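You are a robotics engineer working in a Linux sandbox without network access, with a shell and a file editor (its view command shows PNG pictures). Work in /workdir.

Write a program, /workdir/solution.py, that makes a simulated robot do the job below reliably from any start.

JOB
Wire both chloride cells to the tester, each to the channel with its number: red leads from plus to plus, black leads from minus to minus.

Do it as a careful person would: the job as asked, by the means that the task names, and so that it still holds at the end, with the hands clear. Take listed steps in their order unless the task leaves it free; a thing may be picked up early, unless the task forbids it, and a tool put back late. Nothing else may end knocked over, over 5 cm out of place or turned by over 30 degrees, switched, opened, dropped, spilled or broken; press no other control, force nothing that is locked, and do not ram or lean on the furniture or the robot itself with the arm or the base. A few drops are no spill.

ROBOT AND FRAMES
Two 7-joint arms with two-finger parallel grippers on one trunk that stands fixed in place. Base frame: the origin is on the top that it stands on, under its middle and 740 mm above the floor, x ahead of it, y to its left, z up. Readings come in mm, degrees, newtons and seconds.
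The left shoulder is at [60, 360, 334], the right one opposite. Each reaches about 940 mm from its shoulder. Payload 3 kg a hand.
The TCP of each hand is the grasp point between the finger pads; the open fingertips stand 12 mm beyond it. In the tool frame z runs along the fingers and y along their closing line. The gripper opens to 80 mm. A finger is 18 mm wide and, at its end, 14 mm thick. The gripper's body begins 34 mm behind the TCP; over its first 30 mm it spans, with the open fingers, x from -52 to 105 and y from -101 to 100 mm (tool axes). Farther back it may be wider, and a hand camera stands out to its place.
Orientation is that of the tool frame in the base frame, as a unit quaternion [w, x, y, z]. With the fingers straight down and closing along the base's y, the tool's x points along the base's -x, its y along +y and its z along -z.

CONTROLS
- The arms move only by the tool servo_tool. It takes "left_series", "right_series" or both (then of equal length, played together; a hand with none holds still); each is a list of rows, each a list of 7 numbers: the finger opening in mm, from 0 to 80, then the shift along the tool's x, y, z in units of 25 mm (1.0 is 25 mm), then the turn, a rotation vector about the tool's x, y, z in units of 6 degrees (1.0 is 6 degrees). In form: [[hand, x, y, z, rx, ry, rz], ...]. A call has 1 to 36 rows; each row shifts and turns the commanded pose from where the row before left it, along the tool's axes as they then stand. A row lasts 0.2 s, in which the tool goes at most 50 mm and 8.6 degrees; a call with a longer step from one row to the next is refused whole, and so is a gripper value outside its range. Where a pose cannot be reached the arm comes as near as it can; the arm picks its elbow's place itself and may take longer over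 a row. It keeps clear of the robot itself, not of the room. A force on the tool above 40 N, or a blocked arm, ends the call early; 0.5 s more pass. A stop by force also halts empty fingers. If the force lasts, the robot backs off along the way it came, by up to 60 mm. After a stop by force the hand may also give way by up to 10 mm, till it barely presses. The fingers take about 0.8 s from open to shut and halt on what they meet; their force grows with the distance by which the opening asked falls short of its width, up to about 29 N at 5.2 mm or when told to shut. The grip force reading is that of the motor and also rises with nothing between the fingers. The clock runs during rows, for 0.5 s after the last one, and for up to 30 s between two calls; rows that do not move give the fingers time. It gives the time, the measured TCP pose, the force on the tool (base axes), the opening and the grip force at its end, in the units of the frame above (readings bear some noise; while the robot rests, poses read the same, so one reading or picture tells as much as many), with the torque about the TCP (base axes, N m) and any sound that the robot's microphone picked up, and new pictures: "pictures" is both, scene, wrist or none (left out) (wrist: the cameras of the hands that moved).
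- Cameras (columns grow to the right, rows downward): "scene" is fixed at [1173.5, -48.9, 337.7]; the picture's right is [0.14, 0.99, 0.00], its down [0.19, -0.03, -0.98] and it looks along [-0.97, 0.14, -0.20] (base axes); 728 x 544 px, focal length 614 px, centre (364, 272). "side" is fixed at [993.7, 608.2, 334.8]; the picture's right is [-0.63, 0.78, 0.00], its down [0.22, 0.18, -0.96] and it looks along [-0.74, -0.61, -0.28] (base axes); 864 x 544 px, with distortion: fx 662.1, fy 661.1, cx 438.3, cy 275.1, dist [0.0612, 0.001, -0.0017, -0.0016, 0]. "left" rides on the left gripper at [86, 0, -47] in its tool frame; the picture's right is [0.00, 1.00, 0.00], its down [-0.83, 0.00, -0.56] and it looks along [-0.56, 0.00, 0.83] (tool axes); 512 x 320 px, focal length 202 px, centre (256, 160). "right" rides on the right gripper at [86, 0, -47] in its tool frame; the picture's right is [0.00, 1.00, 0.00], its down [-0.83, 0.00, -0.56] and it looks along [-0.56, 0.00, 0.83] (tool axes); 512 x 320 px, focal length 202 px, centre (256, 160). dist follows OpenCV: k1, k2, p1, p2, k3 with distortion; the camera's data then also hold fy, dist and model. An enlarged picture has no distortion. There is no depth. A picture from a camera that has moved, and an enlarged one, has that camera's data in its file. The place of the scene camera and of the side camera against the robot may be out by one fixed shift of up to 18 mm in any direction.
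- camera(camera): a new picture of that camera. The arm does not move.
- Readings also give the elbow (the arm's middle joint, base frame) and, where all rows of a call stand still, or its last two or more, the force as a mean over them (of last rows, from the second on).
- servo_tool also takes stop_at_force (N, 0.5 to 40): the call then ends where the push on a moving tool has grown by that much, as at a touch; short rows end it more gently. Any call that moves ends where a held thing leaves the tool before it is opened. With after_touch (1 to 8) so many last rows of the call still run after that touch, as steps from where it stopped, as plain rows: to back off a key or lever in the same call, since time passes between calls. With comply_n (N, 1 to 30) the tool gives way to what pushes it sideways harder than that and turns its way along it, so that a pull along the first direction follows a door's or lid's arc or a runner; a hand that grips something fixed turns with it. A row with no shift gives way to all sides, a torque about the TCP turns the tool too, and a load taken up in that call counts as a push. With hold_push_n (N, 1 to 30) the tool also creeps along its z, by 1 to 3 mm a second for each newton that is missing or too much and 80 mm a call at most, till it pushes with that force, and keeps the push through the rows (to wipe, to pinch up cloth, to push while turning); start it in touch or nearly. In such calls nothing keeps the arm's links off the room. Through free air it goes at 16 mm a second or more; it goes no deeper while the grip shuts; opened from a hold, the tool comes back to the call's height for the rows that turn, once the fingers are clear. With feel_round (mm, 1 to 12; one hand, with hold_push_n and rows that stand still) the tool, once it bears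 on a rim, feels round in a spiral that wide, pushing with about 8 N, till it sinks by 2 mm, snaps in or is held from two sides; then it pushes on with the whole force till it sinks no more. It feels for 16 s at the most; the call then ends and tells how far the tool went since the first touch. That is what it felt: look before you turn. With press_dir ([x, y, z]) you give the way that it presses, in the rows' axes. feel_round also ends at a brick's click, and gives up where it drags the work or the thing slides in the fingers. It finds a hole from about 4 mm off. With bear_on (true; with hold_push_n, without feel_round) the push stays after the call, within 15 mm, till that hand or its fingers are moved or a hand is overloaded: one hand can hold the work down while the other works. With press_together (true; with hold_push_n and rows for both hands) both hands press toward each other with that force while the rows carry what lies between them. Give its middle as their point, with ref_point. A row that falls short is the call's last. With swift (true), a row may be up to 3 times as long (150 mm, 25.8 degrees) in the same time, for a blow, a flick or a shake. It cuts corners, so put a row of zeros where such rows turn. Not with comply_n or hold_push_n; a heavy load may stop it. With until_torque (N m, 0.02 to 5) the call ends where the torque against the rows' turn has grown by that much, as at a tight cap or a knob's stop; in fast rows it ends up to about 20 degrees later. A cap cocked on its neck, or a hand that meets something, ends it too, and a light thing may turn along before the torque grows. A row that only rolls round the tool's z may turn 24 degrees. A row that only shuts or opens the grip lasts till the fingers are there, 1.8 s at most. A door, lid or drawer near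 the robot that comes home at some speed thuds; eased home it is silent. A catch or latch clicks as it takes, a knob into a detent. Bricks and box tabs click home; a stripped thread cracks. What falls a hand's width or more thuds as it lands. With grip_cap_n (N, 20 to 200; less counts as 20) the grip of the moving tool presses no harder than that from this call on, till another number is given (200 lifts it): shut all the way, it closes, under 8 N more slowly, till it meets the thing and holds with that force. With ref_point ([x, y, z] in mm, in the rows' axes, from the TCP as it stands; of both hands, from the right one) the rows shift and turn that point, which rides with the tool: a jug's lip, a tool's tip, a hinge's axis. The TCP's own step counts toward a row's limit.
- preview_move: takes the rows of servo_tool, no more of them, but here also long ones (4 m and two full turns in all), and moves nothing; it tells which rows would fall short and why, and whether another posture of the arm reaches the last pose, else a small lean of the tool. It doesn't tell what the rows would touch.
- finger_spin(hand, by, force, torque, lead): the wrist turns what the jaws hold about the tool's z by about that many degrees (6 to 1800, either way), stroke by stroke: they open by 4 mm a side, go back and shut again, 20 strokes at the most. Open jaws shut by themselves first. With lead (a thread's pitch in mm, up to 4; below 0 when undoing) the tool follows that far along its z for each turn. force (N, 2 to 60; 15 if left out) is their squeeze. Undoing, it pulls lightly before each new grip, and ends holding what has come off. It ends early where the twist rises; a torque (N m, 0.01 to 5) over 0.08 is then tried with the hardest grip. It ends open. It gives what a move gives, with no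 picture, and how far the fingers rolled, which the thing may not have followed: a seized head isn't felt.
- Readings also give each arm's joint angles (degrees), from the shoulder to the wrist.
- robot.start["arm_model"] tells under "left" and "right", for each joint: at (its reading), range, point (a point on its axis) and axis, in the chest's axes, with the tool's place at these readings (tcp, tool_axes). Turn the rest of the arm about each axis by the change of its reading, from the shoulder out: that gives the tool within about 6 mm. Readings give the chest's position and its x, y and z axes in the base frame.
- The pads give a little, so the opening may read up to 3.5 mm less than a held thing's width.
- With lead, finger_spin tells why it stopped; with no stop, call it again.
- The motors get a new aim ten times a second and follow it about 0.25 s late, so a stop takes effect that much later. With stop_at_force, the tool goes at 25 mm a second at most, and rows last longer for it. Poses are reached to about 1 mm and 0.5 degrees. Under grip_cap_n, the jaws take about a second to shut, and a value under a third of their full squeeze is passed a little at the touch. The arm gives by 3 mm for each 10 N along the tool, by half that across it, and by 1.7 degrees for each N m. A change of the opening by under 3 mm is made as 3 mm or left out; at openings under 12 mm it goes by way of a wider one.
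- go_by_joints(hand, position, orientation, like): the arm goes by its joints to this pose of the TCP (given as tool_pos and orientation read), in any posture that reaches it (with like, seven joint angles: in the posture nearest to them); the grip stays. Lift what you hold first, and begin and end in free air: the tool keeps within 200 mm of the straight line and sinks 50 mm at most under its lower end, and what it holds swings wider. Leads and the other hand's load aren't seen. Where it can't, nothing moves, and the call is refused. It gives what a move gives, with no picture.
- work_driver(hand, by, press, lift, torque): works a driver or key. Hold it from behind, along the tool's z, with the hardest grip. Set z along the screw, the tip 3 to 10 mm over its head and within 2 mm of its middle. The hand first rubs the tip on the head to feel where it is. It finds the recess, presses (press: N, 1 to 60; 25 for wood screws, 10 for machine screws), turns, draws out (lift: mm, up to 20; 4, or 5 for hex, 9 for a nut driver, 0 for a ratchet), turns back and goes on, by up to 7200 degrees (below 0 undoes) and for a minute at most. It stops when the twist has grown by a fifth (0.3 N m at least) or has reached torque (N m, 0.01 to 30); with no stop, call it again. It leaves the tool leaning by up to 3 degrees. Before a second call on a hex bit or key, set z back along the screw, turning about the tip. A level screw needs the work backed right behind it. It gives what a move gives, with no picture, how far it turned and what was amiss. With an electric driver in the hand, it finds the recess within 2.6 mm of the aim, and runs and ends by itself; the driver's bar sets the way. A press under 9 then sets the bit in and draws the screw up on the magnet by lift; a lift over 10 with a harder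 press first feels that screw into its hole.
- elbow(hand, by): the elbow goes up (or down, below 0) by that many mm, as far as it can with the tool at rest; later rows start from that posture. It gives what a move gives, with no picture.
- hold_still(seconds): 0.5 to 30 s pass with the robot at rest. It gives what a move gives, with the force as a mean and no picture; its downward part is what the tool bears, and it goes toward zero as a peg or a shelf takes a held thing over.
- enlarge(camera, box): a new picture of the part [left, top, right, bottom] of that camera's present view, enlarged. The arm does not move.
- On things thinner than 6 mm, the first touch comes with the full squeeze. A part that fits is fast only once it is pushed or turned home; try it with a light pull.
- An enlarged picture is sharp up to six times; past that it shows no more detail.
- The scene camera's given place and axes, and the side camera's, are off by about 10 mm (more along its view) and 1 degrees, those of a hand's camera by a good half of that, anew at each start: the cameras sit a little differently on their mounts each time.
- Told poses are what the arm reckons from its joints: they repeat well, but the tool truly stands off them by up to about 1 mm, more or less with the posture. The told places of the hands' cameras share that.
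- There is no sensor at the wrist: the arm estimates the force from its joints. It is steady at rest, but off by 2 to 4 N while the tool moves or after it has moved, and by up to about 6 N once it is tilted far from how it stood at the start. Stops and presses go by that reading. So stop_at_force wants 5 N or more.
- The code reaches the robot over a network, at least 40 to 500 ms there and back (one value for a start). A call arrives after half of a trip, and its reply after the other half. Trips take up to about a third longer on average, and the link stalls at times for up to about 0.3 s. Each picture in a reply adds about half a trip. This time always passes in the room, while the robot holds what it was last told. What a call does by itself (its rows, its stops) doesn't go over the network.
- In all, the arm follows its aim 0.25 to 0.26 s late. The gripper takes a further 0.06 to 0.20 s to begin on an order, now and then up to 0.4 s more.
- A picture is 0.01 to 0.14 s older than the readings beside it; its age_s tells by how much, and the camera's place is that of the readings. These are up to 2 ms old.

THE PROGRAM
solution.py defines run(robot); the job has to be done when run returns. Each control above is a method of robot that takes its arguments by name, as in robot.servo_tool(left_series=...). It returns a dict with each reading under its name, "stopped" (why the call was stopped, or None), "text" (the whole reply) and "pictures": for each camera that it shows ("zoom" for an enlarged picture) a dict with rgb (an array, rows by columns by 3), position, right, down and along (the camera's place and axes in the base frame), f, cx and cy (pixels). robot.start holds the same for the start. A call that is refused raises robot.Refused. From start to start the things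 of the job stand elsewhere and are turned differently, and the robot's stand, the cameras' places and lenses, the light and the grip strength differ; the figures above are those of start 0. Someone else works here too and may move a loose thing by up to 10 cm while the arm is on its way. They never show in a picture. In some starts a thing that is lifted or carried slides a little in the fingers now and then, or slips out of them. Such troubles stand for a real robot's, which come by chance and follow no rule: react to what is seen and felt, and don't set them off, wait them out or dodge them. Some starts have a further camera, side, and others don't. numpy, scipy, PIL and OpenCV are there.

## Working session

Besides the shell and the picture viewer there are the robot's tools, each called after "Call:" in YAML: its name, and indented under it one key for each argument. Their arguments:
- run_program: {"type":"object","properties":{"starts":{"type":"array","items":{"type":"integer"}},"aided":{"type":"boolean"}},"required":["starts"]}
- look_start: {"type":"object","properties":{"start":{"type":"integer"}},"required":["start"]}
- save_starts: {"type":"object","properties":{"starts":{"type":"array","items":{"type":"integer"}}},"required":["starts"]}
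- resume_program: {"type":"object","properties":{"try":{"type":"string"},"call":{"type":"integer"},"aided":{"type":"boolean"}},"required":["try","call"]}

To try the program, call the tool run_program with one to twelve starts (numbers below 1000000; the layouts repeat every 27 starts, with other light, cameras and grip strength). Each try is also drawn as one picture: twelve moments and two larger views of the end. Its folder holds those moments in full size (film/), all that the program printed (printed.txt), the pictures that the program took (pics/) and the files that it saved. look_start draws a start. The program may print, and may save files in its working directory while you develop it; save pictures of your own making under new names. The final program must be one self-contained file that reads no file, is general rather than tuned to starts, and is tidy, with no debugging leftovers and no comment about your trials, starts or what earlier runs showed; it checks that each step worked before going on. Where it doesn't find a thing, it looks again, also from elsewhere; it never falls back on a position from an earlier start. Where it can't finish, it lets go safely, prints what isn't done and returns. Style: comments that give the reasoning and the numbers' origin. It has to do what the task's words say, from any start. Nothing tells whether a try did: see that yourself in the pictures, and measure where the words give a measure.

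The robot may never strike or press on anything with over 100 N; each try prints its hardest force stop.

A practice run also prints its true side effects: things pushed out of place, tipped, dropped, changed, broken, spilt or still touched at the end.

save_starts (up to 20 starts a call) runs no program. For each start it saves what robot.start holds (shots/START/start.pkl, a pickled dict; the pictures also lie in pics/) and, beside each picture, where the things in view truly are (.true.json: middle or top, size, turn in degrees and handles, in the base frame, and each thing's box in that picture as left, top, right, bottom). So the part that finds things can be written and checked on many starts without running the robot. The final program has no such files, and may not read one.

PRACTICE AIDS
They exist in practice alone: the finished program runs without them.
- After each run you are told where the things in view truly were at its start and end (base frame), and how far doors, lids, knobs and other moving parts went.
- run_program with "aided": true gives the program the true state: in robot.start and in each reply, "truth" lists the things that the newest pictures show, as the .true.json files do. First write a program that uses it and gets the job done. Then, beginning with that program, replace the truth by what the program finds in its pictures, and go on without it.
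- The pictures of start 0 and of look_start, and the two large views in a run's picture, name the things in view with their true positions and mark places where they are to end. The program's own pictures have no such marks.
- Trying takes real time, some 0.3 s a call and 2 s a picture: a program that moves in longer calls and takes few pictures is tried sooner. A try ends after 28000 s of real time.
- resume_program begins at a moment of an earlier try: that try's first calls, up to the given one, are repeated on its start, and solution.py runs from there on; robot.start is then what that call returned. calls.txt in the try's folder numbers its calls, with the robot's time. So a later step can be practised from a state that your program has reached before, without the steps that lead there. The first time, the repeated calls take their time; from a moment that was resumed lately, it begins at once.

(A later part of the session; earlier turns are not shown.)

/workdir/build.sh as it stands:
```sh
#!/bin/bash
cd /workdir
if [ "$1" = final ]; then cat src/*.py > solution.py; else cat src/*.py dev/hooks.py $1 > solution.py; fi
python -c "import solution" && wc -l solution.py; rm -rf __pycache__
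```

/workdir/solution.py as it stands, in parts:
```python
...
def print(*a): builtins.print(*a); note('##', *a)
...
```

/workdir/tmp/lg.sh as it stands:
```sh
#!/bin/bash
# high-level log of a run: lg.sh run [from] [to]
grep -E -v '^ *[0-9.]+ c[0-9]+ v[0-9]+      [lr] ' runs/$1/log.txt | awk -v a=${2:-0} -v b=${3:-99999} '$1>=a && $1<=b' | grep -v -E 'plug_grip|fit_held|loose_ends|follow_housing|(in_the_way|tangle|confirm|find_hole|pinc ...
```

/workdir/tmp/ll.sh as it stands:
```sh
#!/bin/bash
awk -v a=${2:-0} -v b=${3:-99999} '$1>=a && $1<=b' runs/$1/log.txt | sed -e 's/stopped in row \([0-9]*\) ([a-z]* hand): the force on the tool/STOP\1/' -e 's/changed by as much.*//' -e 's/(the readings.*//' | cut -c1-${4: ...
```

View /workdir/tmp/v.png

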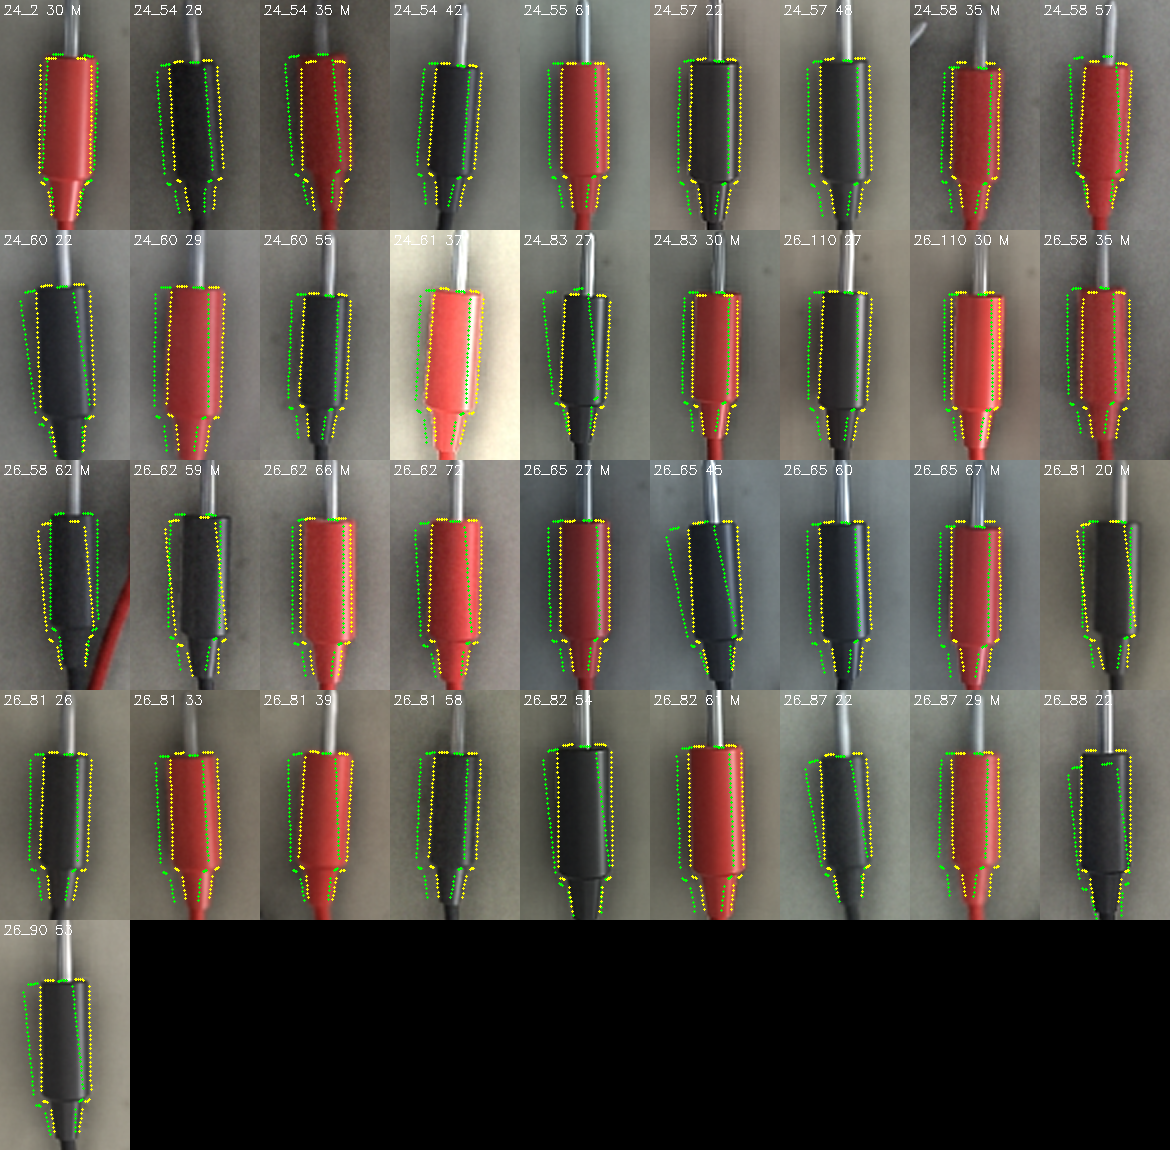

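```bash
cd /workdir; python - <<'EOF'
import glob,re,collections
c=collections.Counter()
for f in glob.glob('runs/02[46]_*/log.txt'):
    n=0
    for l in open(f):
        if 'move<find_hole' in l: n+=1
        if ' find_hole [' in l: c[(n,'!!' in l)]+=1; n=0
print(c)
EOF
cat runs/02[46]_*/printed.txt | cut -c1-70 | sort | uniq -c | sort -rn; ./build.sh; python -m pyflakes solution.py
```

```text
Counter({(0, False): 186, (5, False): 3, (1, False): 2, (2, False): 1})
     24 Both cells are wired to their channels.
     17 connect: the fingers did not get hold of the lead
      1 connect: the right hand was stopped: stopped in row 9 (right hand): th
      1 connect: the left hand was stopped: stopped in row 3 (left hand): the 
      1 connect: the left hand was stopped: stopped in row 10 (left hand): the
1890 solution.py
python3.13: No module named pyflakes
```

Call:
run_program:
  starts: [112,37,39,40,41,42,44,45,46,33,84,109]
  aided: true

```text
start 112: the program ran to its end; ended at 767 s after 419 calls; force stops 0; side effects: none; picture: runs/028_start112/film.png
truly, at the start (base frame, mm): black lead middle [568.0, -349.0, 2.0]; black plug middle [451.0, -387.0, 7.0], turned 77.0 degrees; black plug middle [478.0, -266.0, 7.0], turned 77.0 degrees; red lead middle [526.0, -106.0, 3.0]; red plug middle [466.0, -198.0, 7.0], turned 109.0 degrees; red plug middle [394.0, -101.0, 7.0], turned 113.0 degrees; black lead middle [543.0, -116.0, 4.0]; black plug middle [406.0, -133.0, 7.0], turned 72.0 degrees; black plug middle [493.0, -5.0, 7.0], turned 60.0 degrees; red lead middle [515.0, 124.0, 3.0]; red plug middle [397.0, 91.0, 7.0], turned 75.0 degrees; red plug middle [428.0, 211.0, 7.0], turned 75.0 degrees; chloride cell middle [258.0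, -397.0, 72.0], turned 105.0 degrees
truly, at the end (base frame, mm): black lead middle [433.0, -329.0, 22.0]; black plug middle [346.0, -432.0, 45.0], turned 101.0 degrees; black plug middle [326.0, -249.0, 45.0], turned 90.0 degrees; red lead middle [428.0, -257.0, 23.0]; red plug middle [328.0, -339.0, 45.0], turned 101.0 degrees; red plug middle [326.0, -187.0, 45.0], turned 90.0 degrees; black lead middle [408.0, -17.0, 25.0]; black plug middle [326.0, -113.0, 45.0], turned 90.0 degrees; black plug middle [297.0, 77.0, 45.0], turned 94.0 degrees; red lead middle [396.0, 66.0, 23.0]; red plug middle [326.0, -51.0, 45.0], turned 90.0 degrees; red plug middle [290.0, 172.0, 45.0], turned 93.0 degrees; chloride cell middle [263.0, -400.0, 72.0], turned 101.0 degrees
connect: the right hand was stopped: stopped in row 2 (right hand): the held thing left the tool; the commanded pose is now the measured one
connect: the right hand was stopped: stopped in row 6 (right hand): the held thing left the tool; the commanded pose is now the measured one
connect: the right hand was stopped: stopped in row 4 (right hand): the held thing left the tool; the commanded pose is now the measured one
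connect: the plug is not where it was seen
Both cells are wired to their channels.

start 37: the program ran to its end; ended at 557 s after 314 calls; force stops 0; side effects: none; picture: runs/028_start37/film.png
truly, at the start (base frame, mm): black lead middle [541.0, -295.0, 3.0]; black plug middle [485.0, -404.0, 7.0], turned 123.0 degrees; black plug middle [419.0, -300.0, 7.0], turned 123.0 degrees; red lead middle [516.0, -134.0, 3.0]; red plug middle [437.0, -227.0, 7.0], turned 109.0 degrees; red plug middle [396.0, -110.0, 7.0], turned 109.0 degrees; black lead middle [525.0, 54.0, 3.0]; black plug middle [440.0, -35.0, 7.0], turned 106.0 degrees; black plug middle [406.0, 85.0, 7.0], turned 106.0 degrees; red lead middle [620.0, 178.0, -3.0]; red plug middle [506.0, 137.0, 6.0], turned 80.0 degrees; red plug middle [527.0, 258.0, 7.0], turned 80.0 degrees; chloride cell middle [268.0, -300.0, 72.0], turned 84.0 degrees; chloride cell middle [235.0, 223.0, 72.0], turned 85.0 degrees
truly, at the end (base frame, mm): black lead middle [427.0, -253.0, 29.0]; black plug middle [338.0, -355.0, 45.0], turned 84.0 degrees; black plug middle [326.0, -149.0, 45.0], turned 90.0 degrees; red lead middle [434.0, -175.0, 22.0]; red plug middle [349.0, -261.0, 45.0], turned 84.0 degrees; red plug middle [326.0, -87.0, 45.0], turned 90.0 degrees; black lead middle [417.0, 79.0, 23.0]; black plug middle [326.0, -13.0, 45.0], turned 90.0 degrees; black plug middle [314.0, 172.0, 45.0], turned 88.0 degrees; red lead middle [414.0, 160.0, 25.0]; red plug middle [326.0, 49.0, 45.0], turned 90.0 degrees; red plug middle [317.0, 267.0, 45.0], turned 88.0 degrees; chloride cell middle [268.0, -300.0, 72.0], turned 84.0 degrees; chloride cell middle [240.0, 222.0,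 72.0], turned 88.0 degrees
connect: the right hand was stopped: stopped in row 6 (right hand): the held thing left the tool; the commanded pose is now the measured one
Both cells are wired to their channels.

start 39: the program ran to its end; ended at 487 s after 284 calls; force stops 0; side effects: none; picture: runs/028_start39/film.png
truly, at the start (base frame, mm): black lead middle [520.0, -284.0, 3.0]; black plug middle [399.0, -307.0, 7.0], turned 71.0 degrees; black plug middle [440.0, -190.0, 7.0], turned 71.0 degrees; red lead middle [478.0, -63.0, 3.0]; red plug middle [380.0, -138.0, 7.0], turned 97.0 degrees; red plug middle [365.0, -15.0, 7.0], turned 97.0 degrees; black lead middle [489.0, 118.0, 3.0]; black plug middle [371.0, 85.0, 7.0], turned 75.0 degrees; black plug middle [403.0, 205.0, 7.0], turned 75.0 degrees; red lead middle [537.0, 377.0, 3.0]; red plug middle [452.0, 288.0, 7.0], turned 106.0 degrees; red plug middle [418.0, 408.0, 7.0], turned 106.0 degrees; chloride cell middle [264.0, 326.0, 72.0], turned 92.0 degrees
truly, at the end (base frame, mm): black lead middle [398.0, -168.0, 25.0]; black plug middle [290.0, -263.0, 45.0], turned 78.0 degrees; black plug middle [326.0, -49.0, 45.0], turned 90.0 degrees; red lead middle [412.0, -90.0, 22.0]; red plug middle [310.0, -171.0, 45.0], turned 77.0 degrees; red plug middle [326.0, 13.0, 45.0], turned 90.0 degrees; black lead middle [429.0, 181.0, 22.0]; black plug middle [326.0, 87.0, 45.0], turned 90.0 degrees; black plug middle [342.0, 282.0, 45.0], turned 92.0 degrees; red lead middle [422.0, 261.0, 28.0]; red plug middle [326.0, 149.0, 45.0], turned 90.0 degrees; red plug middle [338.0, 377.0, 45.0], turned 92.0 degrees; chloride cell middle [264.0, 326.0, 72.0], turned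 92.0 degrees
Both cells are wired to their channels.

start 40: the program ran to its end; ended at 666 s after 326 calls; force stops 0; side effects: none; picture: runs/028_start40/film.png
truly, at the start (base frame, mm): black lead middle [510.0, -340.0, 3.0]; black plug middle [407.0, -407.0, 7.0], turned 92.0 degrees; black plug middle [402.0, -283.0, 7.0], turned 92.0 degrees; red lead middle [516.0, -178.0, 3.0]; red plug middle [416.0, -249.0, 7.0], turned 95.0 degrees; red plug middle [404.0, -126.0, 7.0], turned 95.0 degrees; black lead middle [489.0, -9.0, 3.0]; black plug middle [374.0, -50.0, 7.0], turned 79.0 degrees; black plug middle [397.0, 72.0, 7.0], turned 79.0 degrees; red lead middle [478.0, 271.0, 3.0]; red plug middle [426.0, 159.0, 7.0], turned 125.0 degrees; red plug middle [356.0, 261.0, 7.0], turned 125.0 degrees; chloride cell middle [254.0, -305.0, 72.0], turned 89.0 degrees
truly, at the end (base frame, mm): black lead middle [422.0, -253.0, 24.0]; black plug middle [329.0, -354.0, 45.0], turned 89.0 degrees; black plug middle [326.0, -149.0, 45.0], turned 90.0 degrees; red lead middle [427.0, -171.0, 22.0]; red plug middle [331.0, -259.0, 45.0], turned 89.0 degrees; red plug middle [326.0, -87.0, 45.0], turned 90.0 degrees; black lead middle [401.0, 93.0, 24.0]; black plug middle [326.0, -13.0, 45.0], turned 90.0 degrees; black plug middle [291.0, 202.0, 45.0], turned 79.0 degrees; red lead middle [405.0, 168.0, 27.0]; red plug middle [326.0, 49.0, 45.0], turned 90.0 degrees; red plug middle [309.0, 295.0, 45.0], turned 79.0 degrees; chloride cell middle [254.0, -305.0, 72.0], turned 89.0 degrees; chloride cell middle [225.0, 263.0, 72.0], turned 79.0 degrees
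connect: the right hand fell short of its goal
Both cells are wired to their channels.

start 41: the program ran to its end; ended at 498 s after 297 calls; force stops 0; side effects: none; picture: runs/028_start41/film.png
truly, at the start (base frame, mm): black lead middle [430.0, -350.0, 3.0]; black plug middle [308.0, -359.0, 7.0], turned 64.0 degrees; black plug middle [362.0, -248.0, 7.0], turned 64.0 degrees; red lead middle [515.0, -67.0, 3.0]; red plug middle [425.0, -150.0, 7.0], turned 103.0 degrees; red plug middle [398.0, -30.0, 7.0], turned 103.0 degrees; black lead middle [544.0, 95.0, 3.0]; black plug middle [430.0, 47.0, 7.0], turned 82.0 degrees; black plug middle [447.0, 170.0, 7.0], turned 82.0 degrees; red lead middle [511.0, 289.0, 3.0]; red plug middle [388.0, 299.0, 7.0], turned 55.0 degrees; red plug middle [459.0, 401.0, 7.0], turned 55.0 degrees; chloride cell middle [249.0, 335.0, 72.0], turned 84.0 degrees
truly, at the end (base frame, mm): black lead middle [398.0, -169.0, 27.0]; black plug middle [290.0, -265.0, 45.0], turned 81.0 degrees; black plug middle [326.0, -49.0, 45.0], turned 90.0 degrees; red lead middle [410.0, -89.0, 23.0]; red plug middle [305.0, -171.0, 45.0], turned 81.0 degrees; red plug middle [326.0, 13.0, 45.0], turned 90.0 degrees; black lead middle [419.0, 180.0, 23.0]; black plug middle [326.0, 87.0, 45.0], turned 90.0 degrees; black plug middle [319.0, 280.0, 45.0], turned 84.0 degrees; red lead middle [419.0, 258.0, 26.0]; red plug middle [326.0, 149.0, 45.0], turned 90.0 degrees; red plug middle [329.0, 375.0, 45.0], turned 84.0 degrees; chloride cell middle [248.0, 335.0, 72.0], turned 84.0 degrees
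Both cells are wired to their channels.

start 42: the program ran to its end; ended at 557 s after 302 calls; force stops 0; side effects: none; picture: runs/028_start42/film.png
truly, at the start (base frame, mm): black lead middle [529.0, -171.0, 3.0]; black plug middle [406.0, -173.0, 7.0], turned 60.0 degrees; black plug middle [467.0, -65.0, 7.0], turned 60.0 degrees; red lead middle [475.0, 59.0, 3.0]; red plug middle [371.0, -7.0, 7.0], turned 92.0 degrees; red plug middle [366.0, 117.0, 7.0], turned 92.0 degrees; black lead middle [506.0, 263.0, 3.0]; black plug middle [419.0, 176.0, 7.0], turned 104.0 degrees; black plug middle [388.0, 296.0, 7.0], turned 104.0 degrees; red lead middle [595.0, 393.0, 1.0]; red plug middle [482.0, 345.0, 6.0], turned 83.0 degrees; red plug middle [497.0, 467.0, 7.0], turned 83.0 degrees; chloride cell middle [267.0, 427.0, 72.0], turned 83.0 degrees
truly, at the end (base frame, mm): black lead middle [384.0, -77.0, 29.0]; black plug middle [270.0, -189.0, 45.0], turned 91.0 degrees; black plug middle [326.0, 51.0, 45.0], turned 90.0 degrees; red lead middle [389.0, -1.0, 24.0]; red plug middle [270.0, -94.0, 45.0], turned 90.0 degrees; red plug middle [326.0, 113.0, 45.0], turned 90.0 degrees; black lead middle [429.0, 273.0, 23.0]; black plug middle [326.0, 187.0, 45.0], turned 90.0 degrees; black plug middle [337.0, 371.0, 45.0], turned 83.0 degrees; red lead middle [430.0, 349.0, 26.0]; red plug middle [326.0, 249.0, 45.0], turned 90.0 degrees; red plug middle [348.0, 465.0, 45.0], turned 83.0 degrees; chloride cell middle [267.0, 427.0, 72.0], turned 83.0 degrees
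Both cells are wired to their channels.

start 44: the program ran to its end; ended at 627 s after 314 calls; force stops 1, the hardest at 40 N; side effects: none; picture: runs/028_start44/film.png
truly, at the start (base frame, mm): black lead middle [545.0, -392.0, 3.0]; black plug middle [452.0, -472.0, 7.0], turned 100.0 degrees; black plug middle [430.0, -350.0, 7.0], turned 100.0 degrees; red lead middle [546.0, -195.0, 3.0]; red plug middle [458.0, -280.0, 7.0], turned 104.0 degrees; red plug middle [428.0, -160.0, 7.0], turned 104.0 degrees; black lead middle [520.0, -32.0, 3.0]; black plug middle [419.0, -102.0, 7.0], turned 94.0 degrees; black plug middle [410.0, 22.0, 7.0], turned 94.0 degrees; red lead middle [497.0, 113.0, 3.0]; red plug middle [375.0, 110.0, 7.0], turned 61.0 degrees; red plug middle [435.0, 219.0, 7.0], turned 61.0 degrees; chloride cell middle [257.0, -409.0, 72.0], turned 97.0 degrees
truly, at the end (base frame, mm): black lead middle [428.0, -341.0, 24.0]; black plug middle [338.0, -447.0, 45.0], turned 97.0 degrees; black plug middle [326.0, -249.0, 45.0], turned 90.0 degrees; red lead middle [426.0, -264.0, 23.0]; red plug middle [326.0, -352.0, 45.0], turned 97.0 degrees; red plug middle [326.0, -187.0, 45.0], turned 90.0 degrees; black lead middle [375.0, -25.0, 22.0]; black plug middle [326.0, -113.0, 45.0], turned 90.0 degrees; black plug middle [235.0, 43.0, 45.0], turned 79.0 degrees; red lead middle [383.0, 51.0, 22.0]; red plug middle [326.0, -51.0, 45.0], turned 90.0 degrees; red plug middle [253.0, 136.0, 45.0], turned 79.0 degrees; chloride cell middle [257.0, -409.0, 72.0], turned 97.0 degrees
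Both cells are wired to their channels.

start 45: the program ran to its end; ended at 506 s after 291 calls; force stops 0; side effects: none; picture: runs/028_start45/film.png
truly, at the start (base frame, mm): black lead middle [506.0, -366.0, 3.0]; black plug middle [408.0, -441.0, 7.0], turned 97.0 degrees; black plug middle [394.0, -318.0, 7.0], turned 97.0 degrees; red lead middle [538.0, -122.0, 3.0]; red plug middle [441.0, -197.0, 7.0], turned 98.0 degrees; red plug middle [424.0, -75.0, 7.0], turned 98.0 degrees; black lead middle [538.0, 10.0, 3.0]; black plug middle [424.0, -34.0, 7.0], turned 80.0 degrees; black plug middle [445.0, 88.0, 7.0], turned 80.0 degrees; red lead middle [466.0, 276.0, 3.0]; red plug middle [356.0, 221.0, 7.0], turned 86.0 degrees; red plug middle [364.0, 345.0, 7.0], turned 86.0 degrees; chloride cell middle [259.0, -321.0, 72.0], turned 103.0 degrees
truly, at the end (base frame, mm): black lead middle [431.0, -244.0, 26.0]; black plug middle [344.0, -354.0, 45.0], turned 101.0 degrees; black plug middle [326.0, -149.0, 45.0], turned 90.0 degrees; red lead middle [425.0, -169.0, 23.0]; red plug middle [327.0, -261.0, 45.0], turned 101.0 degrees; red plug middle [326.0, -87.0, 45.0], turned 90.0 degrees; black lead middle [417.0, 83.0, 23.0]; black plug middle [326.0, -13.0, 45.0], turned 90.0 degrees; black plug middle [315.0, 167.0, 45.0], turned 99.0 degrees; red lead middle [404.0, 165.0, 27.0]; red plug middle [326.0, 49.0, 45.0], turned 90.0 degrees; red plug middle [300.0, 261.0, 45.0], turned 99.0 degrees; chloride cell middle [261.0, -322.0, 72.0], turned 101.0 degrees
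Both cells are wired to their channels.

start 46: the program ran to its end; ended at 500 s after 303 calls; force stops 0; side effects: none; picture: runs/028_start46/film.png
truly, at the start (base frame, mm): black lead middle [521.0, -427.0, 3.0]; black plug middle [417.0, -492.0, 7.0], turned 91.0 degrees; black plug middle [414.0, -368.0, 7.0], turned 91.0 degrees; red lead middle [560.0, -176.0, 3.0]; red plug middle [437.0, -179.0, 7.0], turned 61.0 degrees; red plug middle [497.0, -71.0, 7.0], turned 61.0 degrees; black lead middle [479.0, 11.0, 3.0]; black plug middle [409.0, -89.0, 7.0], turned 114.0 degrees; black plug middle [358.0, 24.0, 7.0], turned 114.0 degrees; red lead middle [429.0, 190.0, 3.0]; red plug middle [316.0, 143.0, 7.0], turned 82.0 degrees; red plug middle [333.0, 266.0, 7.0], turned 82.0 degrees; chloride cell middle [254.0, -403.0, 72.0], turned 93.0 degrees; chloride cell middle [187.0, 94.0, 72.0], turned 86.0 degrees
truly, at the end (base frame, mm): black lead middle [425.0, -344.0, 24.0]; black plug middle [332.0, -447.0, 45.0], turned 93.0 degrees; black plug middle [326.0, -249.0, 45.0], turned 90.0 degrees; red lead middle [427.0, -269.0, 24.0]; red plug middle [327.0, -352.0, 45.0], turned 93.0 degrees; red plug middle [326.0, -187.0, 45.0], turned 90.0 degrees; black lead middle [404.0, -15.0, 22.0]; black plug middle [326.0, -113.0, 45.0], turned 90.0 degrees; black plug middle [291.0, 59.0, 45.0], turned 102.0 degrees; red lead middle [387.0, 70.0, 23.0]; red plug middle [326.0, -51.0, 45.0], turned 90.0 degrees; red plug middle [272.0, 153.0, 45.0], turned 102.0 degrees; chloride cell middle [254.0, -403.0, 72.0], turned 93.0 degrees
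Both cells are wired to their channels.

start 33: the program ran to its end; ended at 513 s after 315 calls; force stops 0; side effects: none; picture: runs/028_start33/film.png
truly, at the start (base frame, mm): black lead middle [492.0, -128.0, 3.0]; black plug middle [377.0, -171.0, 7.0], turned 80.0 degrees; black plug middle [398.0, -49.0, 7.0], turned 80.0 degrees; red lead middle [524.0, -35.0, 4.0]; red plug middle [438.0, -122.0, 6.0], turned 106.0 degrees; red plug middle [405.0, -3.0, 7.0], turned 105.0 degrees; black lead middle [498.0, 189.0, 3.0]; black plug middle [403.0, 110.0, 7.0], turned 99.0 degrees; black plug middle [383.0, 232.0, 7.0], turned 99.0 degrees; red lead middle [461.0, 393.0, 3.0]; red plug middle [367.0, 316.0, 7.0], turned 99.0 degrees; red plug middle [347.0, 438.0, 7.0], turned 99.0 degrees; chloride cell middle [235.0, -226.0, 72.0], turned 95.0 degrees; chloride cell middle [236.0, 314.0, 72.0], turned 78.0 degrees
truly, at the end (base frame, mm): black lead middle [414.0, -159.0, 25.0]; black plug middle [317.0, -267.0, 45.0], turned 93.0 degrees; black plug middle [326.0, -49.0, 45.0], turned 90.0 degrees; red lead middle [417.0, -82.0, 25.0]; red plug middle [312.0, -172.0, 45.0], turned 93.0 degrees; red plug middle [326.0, 13.0, 45.0], turned 90.0 degrees; black lead middle [419.0, 172.0, 22.0]; black plug middle [326.0, 87.0, 45.0], turned 90.0 degrees; black plug middle [315.0, 262.0, 45.0], turned 85.0 degrees; red lead middle [419.0, 256.0, 24.0]; red plug middle [326.0, 149.0, 45.0], turned 90.0 degrees; red plug middle [323.0, 356.0, 45.0], turned 85.0 degrees; chloride cell middle [243.0, 315.0, 72.0], turned 85.0 degrees; chloride cell middle [239.0, -224.0, 72.0], turned 93.0 degrees
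Both cells are wired to their channels.

start 84: the program ran to its end; ended at 607 s after 292 calls; force stops 0; side effects: none; picture: runs/028_start84/film.png
truly, at the start (base frame, mm): black lead middle [551.0, -101.0, 3.0]; black plug middle [451.0, -172.0, 7.0], turned 95.0 degrees; black plug middle [441.0, -49.0, 7.0], turned 95.0 degrees; red lead middle [547.0, 108.0, 4.0]; red plug middle [425.0, 94.0, 7.0], turned 66.0 degrees; red plug middle [475.0, 207.0, 6.0], turned 67.0 degrees; black lead middle [527.0, 219.0, 3.0]; black plug middle [422.0, 155.0, 7.0], turned 90.0 degrees; black plug middle [420.0, 279.0, 7.0], turned 91.0 degrees; red lead middle [563.0, 489.0, 3.0]; red plug middle [502.0, 382.0, 7.0], turned 120.0 degrees; red plug middle [440.0, 490.0, 7.0], turned 120.0 degrees; chloride cell middle [253.0, 407.0, 72.0], turned 106.0 degrees
truly, at the end (base frame, mm): black lead middle [378.0, -80.0, 24.0]; black plug middle [264.0, -193.0, 45.0], turned 92.0 degrees; black plug middle [326.0, 51.0, 45.0], turned 90.0 degrees; red lead middle [385.0, 0.0, 28.0]; red plug middle [261.0, -98.0, 45.0], turned 92.0 degrees; red plug middle [326.0, 113.0, 45.0], turned 90.0 degrees; black lead middle [424.0, 291.0, 21.0]; black plug middle [326.0, 187.0, 45.0], turned 90.0 degrees; black plug middle [339.0, 382.0, 45.0], turned 105.0 degrees; red lead middle [408.0, 372.0, 31.0]; red plug middle [326.0, 249.0, 45.0], turned 90.0 degrees; red plug middle [313.0, 473.0, 45.0], turned 106.0 degrees; chloride cell middle [253.0, 407.0, 72.0], turned 106.0 degrees
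Both cells are wired to their channels.

start 109: the program ran to its end; ended at 588 s after 330 calls; force stops 0; side effects: none; picture: runs/028_start109/film.png
truly, at the start (base frame, mm): black lead middle [470.0, -68.0, 3.0]; black plug middle [349.0, -80.0, 7.0], turned 66.0 degrees; black plug middle [402.0, 39.0, 7.0], turned 60.0 degrees; red lead middle [492.0, 72.0, 4.0]; red plug middle [414.0, -27.0, 7.0], turned 113.0 degrees; red plug middle [370.0, 105.0, 7.0], turned 104.0 degrees; black lead middle [493.0, 255.0, 3.0]; black plug middle [377.0, 215.0, 7.0], turned 78.0 degrees; black plug middle [401.0, 336.0, 7.0], turned 78.0 degrees; red lead middle [607.0, 287.0, -1.0]; red plug middle [494.0, 237.0, 7.0], turned 84.0 degrees; red plug middle [510.0, 359.0, 6.0], turned 84.0 degrees; chloride cell middle [255.0, 415.0, 72.0], turned 80.0 degrees
truly, at the end (base frame, mm): black lead middle [369.0, -81.0, 24.0]; black plug middle [251.0, -190.0, 45.0], turned 91.0 degrees; black plug middle [326.0, 51.0, 45.0], turned 90.0 degrees; red lead middle [377.0, -6.0, 26.0]; red plug middle [250.0, -95.0, 45.0], turned 90.0 degrees; red plug middle [326.0, 113.0, 45.0], turned 90.0 degrees; black lead middle [425.0, 270.0, 22.0]; black plug middle [326.0, 187.0, 45.0], turned 90.0 degrees; black plug middle [325.0, 359.0, 45.0], turned 82.0 degrees; red lead middle [428.0, 348.0, 26.0]; red plug middle [326.0, 249.0, 45.0], turned 90.0 degrees; red plug middle [339.0, 453.0, 45.0], turned 82.0 degrees; chloride cell middle [257.0, 417.0, 72.0], turned 82.0 degrees
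Both cells are wired to their channels.
```

```bash
cd /workdir; rm -rf tmp/src_v7; cp -r src tmp/src_v7; grep -h -o -E "inspect \[.*\] -> .*" runs/028_*/log.txt | awk '{print $NF}' | sort -n | uniq -c | tr '\n' ';'; echo; grep -n "##" runs/028_start112/log.txt runs/028_start40/log.txt runs/028_start37/log.txt | cut -c1-110; tmp/lg.sh 028_start112 200 620 150 | grep -v -E "choose|tangle|in_the_way|line_up|free_place"
```

```text
      1 -1.8;     15 -1.5;     65 -1.2;     88 -1.0;     21 -0.8;      2 -0.5;
runs/028_start112/log.txt:160: 205.8 c118 v35 ## connect: the right hand was stopped: stopped in row 2 (right 
runs/028_start112/log.txt:278: 339.2 c185 v51 ## connect: the right hand was stopped: stopped in row 6 (right 
runs/028_start112/log.txt:419: 493.2 c267 v70 ## connect: the right hand was stopped: stopped in row 4 (right 
runs/028_start112/log.txt:484: 555.2 c301 v80 ## connect: the plug is not where it was seen
runs/028_start112/log.txt:657: 767.0 c419 v118 ## Both cells are wired to their channels.
runs/028_start40/log.txt:213: 310.8 c149 v42 ## connect: the right hand fell short of its goal
runs/028_start40/log.txt:493: 665.7 c326 v94 ## Both cells are wired to their channels.
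runs/028_start37/log.txt:151: 194.6 c105 v33 ## connect: the right hand was stopped: stopped in row 6 (right h
runs/028_start37/log.txt:459: 556.6 c314 v91 ## Both cells are wired to their channels.
 205.8 c118 v35 lay_back [, Wire(cell 1 plus), cell 1 plus] -> None
 205.8 c118 v35 ## connect: the right hand was stopped: stopped in row 2 (right hand): the held thing left the tool; the commanded pose is now the mea
 210.7 c122 v37 find_lead [Wire(cell 1 plus)] -> [, [Plug(r [ 458.8 -209.6] 24 s1.00), Plug(r [ 384.8 -107.6] 24 s1.00)]]
 216.0 c124 v38 hover_look [, Plug(r [ 458.8 -209.6] 24 s1.00)] -> [Plug(r [ 456.8 -209.6] 24 s1.00), True]
 260.8 c147 v43 find_lead [Wire(cell 1 plus)] -> [, [Plug(r [383.5 -98. ] -30 s0.96)]]
 264.2 c149 v44 hover_look [, Plug(r [383.5 -98. ] -30 s0.96)] -> [Plug(r [386.7 -96.7] -32 s1.00), True]
 266.8 c151 v45 hover_look [, Plug(b [ 398.2 -134.9] -18 s0.90)] -> [Plug(b [ 395.4 -132.8] -20 s1.00), True]
 266.8 c151 v45 tug_grip [, Wire(channel 2 minus), Plug(b [ 395.4 -132.8] -20 s1.00)] -> Grip(Pose([ 384.2 -130.9   15. ] y-20 l40) b-12 y0 p0)
 269.6 c153 v46 hover_look [, Plug(r [386.7 -96.7] -32 s1.00)] -> [Plug(r [386.9 -97.3] -31 s1.00), True]
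 269.6 c153 v46 tug_grip [, Wire(cell 1 plus), Plug(r [386.9 -97.3] -31 s1.00)] -> Grip(Pose([377.3 -91.6  15. ] y-31 l40) b-12 y-0 p0)
 281.2 c159 v46 part [, Plug(r [386.7 -96.7] -32 s1.00), Plug(b [ 398.2 -134.9] -18 s0.90)] -> None
 281.2 c159 v46 lift_off [, X(black on top at [ 489.  -180.6])] -> None
 283.7 c161 v47 find_lead [Wire(cell 1 plus)] -> [, [Plug(r [398.5 -72.4] -48 s0.96)]]
 287.3 c163 v48 hover_look [, Plug(r [398.5 -72.4] -48 s0.96)] -> [Plug(r [398.7 -74.3] -45 s1.00), True]
 290.2 c165 v49 hover_look [, Plug(b [ 394.8 -127.4] -24 s0.96)] -> [Plug(b [ 396.2 -132.9] -18 s0.95), True]
 290.2 c165 v49 tug_grip [, Wire(channel 2 minus), Plug(b [ 396.2 -132.9] -18 s0.95)] -> Grip(Pose([ 409.2 -137.1   14.4] y-18 l20) b18 y0 p0)
 309.9 c172 v49 lift_off [, X(black on top at [ 486.  -175.4])] -> None
 312.2 c174 v50 find_lead [Wire(cell 1 plus)] -> [, [Plug(r [399.7 -73.4] -54 s0.98)]]
 316.1 c176 v51 hover_look [, Plug(r [399.7 -73.4] -54 s0.98)] -> [Plug(r [400.  -74.9] -50 s1.00), True]
 339.2 c185 v51 lay_back [, Wire(cell 1 plus), channel 1 plus] -> None
 339.2 c185 v51 ## connect: the right hand was stopped: stopped in row 6 (right hand): the held thing left the tool; the commanded pose is now the mea
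 343.7 c189 v53 find_lead [Wire(cell 1 plus)] -> [, [Plug(r [386.5 -90.4] -48 s0.96)]]
 347.1 c191 v54 hover_look [, Plug(r [386.5 -90.4] -48 s0.96)] -> [Plug(r [387.6 -91. ] -47 s1.00), True]
 406.9 c225 v61 drag [H[271.8 112.4  -5.6], H[283.7 126.    6.4]] -> None
 409.6 c227 v62 find_lead [Wire(channel 2 minus)] -> [, [Plug(b [450.2 -70.9] -18 s0.94), Plug(b [485.5  -3.5] 0 s0.92)]]
 415.2 c229 v63 hover_look [, Plug(b [450.2 -70.9] -18 s0.94)] -> [Plug(b [452.2 -71.7] -18 s1.00), True]
 460.0 c254 v68 find_lead [Wire(channel 2 minus)] -> [, [Plug(b [478.5  27.6] -48 s0.97)]]
 463.6 c256 v69 find_lead [Wire(channel 2 plus)] -> [, [Plug(r [385.8  91.6] -12 s1.00), Plug(r [417.8 211.6] -12 s0.97)]]
 468.5 c258 v70 hover_look [, Plug(r [385.8  91.6] -12 s1.00)] -> [Plug(r [386.8  93.6] -14 s1.00), True]
 493.2 c267 v70 lay_back [, Wire(channel 2 plus), channel 2 plus] -> None
 493.2 c267 v70 ## connect: the right hand was stopped: stopped in row 4 (right hand): the held thing left the tool; the commanded pose is now the mea
 498.2 c271 v72 find_lead [Wire(channel 2 minus)] -> [, [Plug(b [478.5  29.6] -48 s1.00)]]
 500.9 c273 v73 find_lead [Wire(channel 2 plus)] -> [, [Plug(r [417.8 211.6] -12 s0.98), Plug(r [384.2  97.1] -18 s0.96)]]
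 506.3 c275 v74 hover_look [, Plug(r [384.2  97.1] -18 s0.96)] -> [Plug(r [384.1  98.9] -19 s1.00), True]
 551.8 c299 v79 find_lead [Wire(channel 2 minus)] -> [, [Plug(b [490.5  13.6] -48 s0.82)]]
 555.2 c301 v80 hover_look [, Plug(b [490.5  13.6] -48 s0.82)] !! the plug is not where it was seen
 555.2 c301 v80 ## connect: the plug is not where it was seen
 579.6 c315 v86 find_lead [Wire(channel 2 minus)] -> [, [Plug(b [476.5  31.6] -48 s0.81)]]
 585.0 c317 v87 hover_look [, Plug(b [476.5  31.6] -48 s0.81)] -> [Plug(b [481.   28.6] -49 s1.00), True]
 585.0 c317 v87 tug_grip [, Wire(channel 2 minus), Plug(b [481.   28.6] -49 s1.00)] -> Grip(Pose([511.3  -6.1  14.4] y-49 l20) b50 y0 p64)
 608.1 c325 v87 tug [, Wire(channel 2 minus), Plug(b [481.   28.6] -49 s1.00)] -> None
 610.2 c327 v88 find_lead [Wire(channel 2 minus)] -> [, [Plug(b [466.5 -28.4] -48 s0.97)]]
 613.6 c329 v89 hover_look [, Plug(b [466.5 -28.4] -48 s0.97)] -> [Plug(b [468.2 -29. ] -46 s1.00), True]
 613.6 c329 v89 tug_grip [, Wire(channel 2 minus), Plug(b [468.2 -29. ] -46 s1.00)] -> Grip(Pose([477.6 -38.9  14.4] y-46 l20) b18 y0 p36)
```

```bash
cd /workdir; t=$(grep "## connect" runs/028_start40/log.txt | awk '{print $1}'); tmp/ll.sh 028_start40 $(python -c "print($t-60, $t+12)") 170 | grep -v -E "tangle|in_the_way"
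```

```text
 251.0 c123 v37      r settle<find_hole 2 [ 362.1 -148.6   52.6] y0.1 l39.9 w11.0 F [ 0.4 -0.7  2.8]  
 253.6 c124 v37      r nudge<find_hole 9 [ 350.6 -149.1   53.4] y0.1 l39.9 w11.0 F [-2.2 -0.3  3.3] STOP9 
 255.1 c125 v37      r nudge<find_hole 3 [ 347.9 -149.1   53.7] y0.1 l39.8 w11.0 F [ 3.1 -2.1  0.7]  
 255.1 c125 v37 find_hole [channel 1 minus, [13.6  0.5 22.1]] -> None
 256.5 c126 v37      r nudge<press<<genexpr> 3 [ 346.3 -149.2   53.6] y-0.0 l39.7 w11.0 F [ 7.4 -1.5  2. ]  
 257.8 c127 v37      r nudge<press<<genexpr> 2 [ 345.4 -149.4   53.6] y-0.0 l39.4 w11.0 F [11.4 -2.8  1.1]  
 262.6 c128 v37      r twist<press<<genexpr> 20 [ 344.5 -149.2   53.6] y-0.1 l39.6 w11.0 F [10.2 -2.5  2.6]  
 263.6 c129 v37      r nudge<press<<genexpr> 1 [ 344.4 -149.2   53.8] y-0.1 l39.3 w11.0 F [14.5 -4.   1.6]  
 268.4 c130 v37      r twist<press<<genexpr> 20 [ 340.4 -149.2   53.3] y0.0 l40.0 w11.0 F [5.4 0.1 2.8]  snap
 269.6 c131 v37      r nudge<press<push_home 2 [ 340.4 -149.2   53.5] y0.1 l39.7 w11.0 F [ 9.5 -1.3  1.9]  
 274.4 c132 v37      r twist<press<push_home 20 [ 340.3 -149.2   53.5] y0.0 l39.4 w11.0 F [ 9.3 -2.6  1. ]  
 274.4 c132 v37 push_home [channel 1 minus, [13.6  0.5 22.1]] -> True
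 276.4 c133 v37      r grip<let_go<insert 3 [ 340.3 -149.2   53.5] y-0.1 l39.4 w24.3 F [ 0.3 -1.   0.4]  
 278.1 c134 v37      r move<let_go<insert 4 [ 361.9 -149.8   82.2] y-0.2 l40.1 w24.3 F [-0.6 -0.4  0.3]  
 279.5 c135 v37      r move<travel<inspect 3 [ 400.7 -147.8   84.4] y0.4 l39.8 w24.3 F [-0.4  0.2  0.9]  
 279.5 c136 v38 follow_housing [H[315.2 -50.2   0.1]] -> None
 279.5 c137 v39 inspect [channel 1 minus] -> -1.0
 279.5 c137 v39 confirm [channel 1 minus] -> None
 282.7 c138 v39      r move<travel<face_view 7 [ 455.1 -309.4  141.9] y-1.0 l58.1 w24.3 F [0.6 1.  0.6]  
 282.7 c139 v40 relocate [H[ 319.7 -306.5   -1.2]] -> None
 286.2 c140 v40      r move<travel<map_bench 8 [ 562.8 -130.8  240.9] y0.1 l36.2 w80.2 F [-0.2  0.4  0.8]  
 286.2 c141 v41 loose_ends [, Wire(cell 1 plus), [Plug(r [ 507.  -236.5] 60 s1.00)]]
 286.2 c141 v41 find_lead [Wire(cell 1 plus)] -> [, [Plug(r [ 507.  -236.5] 60 s1.00)]]
 286.2 c141 v41 choose [, Wire(cell 1 plus), [Plug(r [ 507.  -236.5] 60 s1.00)], None] -> Plug(r [ 507.  -236.5] 60 s1.00)
 290.8 c142 v41      r move<travel<face_view 11 [391.6 139.9 143.5] y-28.7 l57.9 w80.2 F [-1.2 -1.2  1.5]  
 290.8 c143 v42 relocate [H[271.3 204.7 -28.6]] -> None
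 298.0 c144 v42      r move<travel<drag 6 [267.  153.7 158.1] y-28.3 l35.1 w61.9 F [ 0.5 -0.1 -0.1]  
 300.4 c145 v42      r nudge<drag 8 [249.8 162.9 128.6] y-28.1 l35.2 w61.9 F [-0.6 -1.   2.6]  
 302.2 c146 v42      r grip<drag 3 [249.8 162.8 128.8] y-28.3 l35.2 w44.8 F [ 1.3 -1.7  4.5]  
 306.0 c147 v42      r move<drag 15 [279.  205.2 131.5] y-10.5 l35.2 w44.8 F [ 11.5 -14.3   7.2]  
 309.1 c148 v42      r grip<drag 3 [281.2 203.5 128.5] y-11.0 l35.2 w61.9 F [-0.5 -0.8  1.2]  
 310.8 c149 v42      r move<drag 4 [295.8 204.  166.4] y-10.5 l35.2 w61.9 F [-0.7 -0.9 -0.5]  
 310.8 c149 v42 drag [H[273.1 204.3 -28.3], H[279.8 255.5 -10.3]] !! the right hand fell short of its goal
 310.8 c149 v42 ## connect: the right hand fell short of its goal
 314.8 c150 v42      r move<travel<face_view 16 [ 456.4 -308.7  143.6] y-1.1 l57.8 w61.9 F [-0.7  0.1  1.7]  
 314.8 c151 v43 relocate [H[ 320.  -306.4   -1.1]] -> None
 317.7 c152 v43      r move<travel<map_bench 8 [ 562.4 -161.2  241.2] y0.2 l36.1 w80.2 F [-0.9 -1.1  1.1]  
 317.7 c153 v44 loose_ends [, Wire(cell 1 plus), [Plug(r [ 507.  -236.5] 60 s1.00)]]
 317.7 c153 v44 find_lead [Wire(cell 1 plus)] -> [, [Plug(r [ 507.  -236.5] 60 s1.00)]]
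 317.7 c153 v44 choose [, Wire(cell 1 plus), [Plug(r [ 507.  -236.5] 60 s1.00)], None] -> Plug(r [ 507.  -236.5] 60 s1.00)
 321.2 c154 v44      r move<travel<map_bench 7 [561.6  13.6 240.1] y0.2 l36.1 w80.2 F [-0.4 -0.2  1.3]  
 321.2 c155 v45 loose_ends [, Wire(channel 2 minus), [Plug(b [385.8  71.6] -12 s0.95), Plug(b [363.8 -48.4] -12 s0.93)]]
 321.2 c155 v45 find_lead [Wire(channel 2 minus)] -> [, [Plug(b [385.8  71.6] -12 s0.95), Plug(b [363.8 -48.4] -12 s0.93)]]
 321.2 c155 v45 plug_grip [, Plug(b [385.8  71.6] -12 s0.95)] -> Pose([410.1  66.5  15. ] y-12 l40)
 321.2 c155 v45 plug_grip [, Plug(b [363.8 -48.4] -12 s0.93)] -> Pose([388.1 -53.5  15. ] y-12 l40)
 321.2 c155 v45 choose [, Wire(channel 2 minus), [Plug(b [385.8  71.6] -12 s0.95), Plug(b [363.8 -48.4] -12 s0.93)], Plug(b [359.8 -48.4] -12 s0.96)] -> Plug(b [363.8 -48
```

```bash
cd /workdir; sed -n 110,243p src/b_vision.py; cat build.sh; ./build.sh final; awk 'length>125' solution.py | wc -l; awk 'length>125 {print FNR": "length}' solution.py | tr '\n' ' '; grep -n -i -E "trial|start [0-9]|run [0-9]|debug|layout|open\(|pickle|earlier|TODO" solution.py
```

```text
# ------------------------------------------------------------------------------ housings

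def face_outline(view, housing):
    """The contours of the socket discs and the labels on a housing's face."""
    b = housing.build
    angles = np.linspace(0, 2 * np.pi, 32, endpoint=False)
    ring = np.c_[np.cos(angles), np.sin(angles)]
    points = [[side, SOCKET_Z] + DISC_RADIUS * ring for side in b.sockets]
    normals = [ring] * len(b.sockets)
    for middle, sign in itertools.product((-b.label_at, b.label_at), (-1, 1)):
        points.append(grid(middle + np.linspace(-0.85, 0.85, 14) * b.label_half, [b.label_z[sign > 0]]))
        normals.append(np.tile([0, sign], (14, 1)))
        if b is TESTER:          # a cell's labels run right to the edges of its blocks
            points.append(grid([middle + sign * b.label_half], np.mean(b.label_z) + np.linspace(-5, 5, 5)))
            normals.append(np.tile([sign, 0], (5, 1)))
    points, normals = np.vstack(points), np.vstack(normals)
    sideways = heading(housing.yaw + 90)
    return view.outline(housing.place(np.c_[np.zeros(len(points)), points]),
                        np.outer(normals[:, 0], UP) - np.outer(normals[:, 1], sideways),
                        np.outer(normals[:, 0], sideways) + np.outer(normals[:, 1], UP))


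def fit_housing(view, housing, slack):
    """The housing as this picture shows it within about slack mm, or None if it does not."""
    distance = length(housing.place([0, 0, SOCKET_Z]) - view.position)
    reach = max(slack * view.f / distance, 4.0)
    pose, misses = fit_edges(lambda p: [face_outline(view, Housing(housing.build, p))], housing.pose,
                             [slack, slack, slack / 2], [reach, reach * 0.7, reach / 2, 3, 2])
    fitted = Housing(housing.build, pose)
    shown = view.shows(face_outline(view, fitted)[1], 3)
    matched = np.abs(misses) < 1.0
    # A seated plug and its cord may hide a third of a disc, so half of the contour will do.
    return fitted if matched.sum() >= max(20, 0.5 * shown.sum()) else None


def face_pattern(build):
    """Points on a face by the colour that they must have."""
    label = np.vstack([grid([0], m + np.linspace(-0.85, 0.85, 7) * build.label_half,
                            np.mean(build.label_z) + np.array([-6, 0, 6]))
                       for m in (-build.label_at, build.label_at)])
    black, red = (grid([0], np.add.outer(build.sockets[k::2], [-7, 7]).ravel(), SOCKET_Z + np.array([-3, 4]))
                  for k in (0, 1))
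    plain = grid([0], np.add.outer(build.sockets, [-18, 18]).ravel(), [SOCKET_Z - 10, SOCKET_Z + 10])
    return {"left label": label[:21], "right label": label[21:], "black": black, "red": red, "plain": plain}


def find_housings(view):
    """All housings whose face the picture shows, roughly, each with a score up to 1.

    Each blue patch is tried as a label and each red one as a plus socket, of either build
    and at every yaw.  The trial heights allow for a camera up to 20 mm off its told place.
    """
    r, g, b = cv2.split(cv2.GaussianBlur(view.balanced(), (0, 0), 0.6))
    # From afar the white lettering runs into the labels and leaves them a pale blue.
    blue = cv2.morphologyEx(ramp(excess(b, r), 0.06, 0.14), cv2.MORPH_CLOSE, np.ones((5, 5)))
    red = ramp(excess(r, g), 0.1, 0.3)
    dark = ramp(g / (cv2.dilate(g, np.ones((15, 15))) + 0.01), 0.7, 0.45)
    colours = {"left label": blue, "right label": blue, "red": red,
               "black": dark * (1 - red), "plain": (1 - dark) * (1 - red) * (1 - blue)}
    found = []
    for build in (TESTER, CELL):
        pattern = face_pattern(build)
        for mask, places, z in ((blue, (-build.label_at, build.label_at), np.mean(build.label_z)),
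                                (red, build.sockets[1::2], SOCKET_Z)):
            _, _, stats, centres = cv2.connectedComponentsWithStats((mask > 0.5).astype(np.uint8))
            yaws, sides, lifts = grid(np.arange(-70, 71, 2.5), places, np.arange(-18, 19, 6)).T
            sideways = np.c_[-np.sin(np.radians(yaws)), np.cos(np.radians(yaws)), 0 * yaws]
            for centre in centres[1:][stats[1:, cv2.CC_STAT_AREA] > 25] + 0.5:
                feet = view.at_height(centre, (z + lifts)[:, None]) - sides[:, None] * sideways - z * UP
                shares = []
                for name, points in pattern.items():
                    pixels = view.project(feet[:, None] + points[:, 1:2] * sideways[:, None] + points[:, 2:] * UP)
                    shares.append(np.mean(sample(colours[name], pixels) * view.shows(pixels), 1))
                scores = (np.mean(shares, 0) + np.min(shares, 0)) / 2 - np.abs(lifts) / 1000
                best = scores.argmax()
                # The trial height stood for the camera's error: go back to the true height.
                foot = view.at_height(view.project(feet[best] + z * UP), z)
                if scores[best] > 0.65:
                    found.append((float(scores[best]), Housing(build, [*foot[:2], yaws[best]])))
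    return distinct(found)


def distinct(scored):
    """The best of each group of housings that stand in one place."""
    kept = []
    for score, housing in sorted(scored, key=lambda item: -item[0]):
        if all(length(housing.pose[:2] - other.pose[:2]) > 110 for _, other in kept):
            kept.append((score, housing))
    return kept


def calibrate(views, tester):
    """A camera's mount and the tester's pose, from pictures of its face from several sides."""
    def outlines(values):
        for view in views:
            view.set_mount(values[:6])
        return [face_outline(view, Housing(TESTER, values[6:])) for view in views]

    best = None
    for along in (0.0, 12.0, -12.0):     # a mount is worst along the line of sight
        values, misses = fit_edges(outlines, [0, 0, along, 0, 0, 0, *tester.pose],
                                   [8, 8, 12, 1, 1, 1, 30, 30, 5], [20, 16, 12, 8, 5, 3, 2])
        share = np.mean(np.abs(misses) < 1.0)
        if best is None or share > best[0]:
            best = share, values
    share, values = best
    if share < 0.6:
        raise Trouble("the tester's face does not fit the calibration pictures")
    outlines(values)
    return values[:6], Housing(TESTER, values[6:])


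# The strokes of a bold 1 and 2, in units of the digit's height from its middle (y downward).
GLYPHS = (([(-0.24, -0.26), (0.02, -0.42), (0.02, 0.42)], [(-0.24, 0.43), (0.25, 0.43)]),
          ([(-0.23, -0.26), (-0.15, -0.39), (0.0, -0.43), (0.15, -0.39), (0.22, -0.24), (0.15, -0.06),
            (-0.13, 0.18), (-0.25, 0.42), (0.26, 0.42)],))


def looks_like_two(view, housing, side):
    """Above 0 if the label on this side (-1 or 1) ends in a 2, below 0 if in a 1."""
    b = housing.build
    scale = 40               # samples to the digit's height
    sideways = side * b.label_at + b.digit_at + np.arange(-24, 25) * b.digit_height / scale
    heights = np.mean(b.label_z) - np.arange(-30, 31) * b.digit_height / scale
    patch = sample(view.rgb[..., 0], view.project(housing.place(grid([0], sideways, heights))))
    patch = patch.reshape(len(sideways), len(heights)).T.astype(np.float32)
    matches = []
    for strokes in GLYPHS:
        ink = np.zeros((47, 35), np.float32)
        cv2.polylines(ink, [np.int32(np.round(np.array(s) * scale + [17, 23])) for s in strokes], False, 1.0, 6)
        matches.append(cv2.matchTemplate(patch, cv2.GaussianBlur(ink, (0, 0), 2.5), cv2.TM_CCOEFF_NORMED).max())
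    return matches[1] - matches[0]
#!/bin/bash
cd /workdir
if [ "$1" = final ]; then cat src/*.py > solution.py; else cat src/*.py dev/hooks.py $1 > solution.py; fi
python -c "import solution" && wc -l solution.py; rm -rf __pycache__
1817 solution.py
3
439: 127 1156: 128 1391: 129 298:    and at every yaw.  The trial heights allow for a camera up to 20 mm off its told place.
323:                # The trial height stood for the camera's error: go back to the true height.
```

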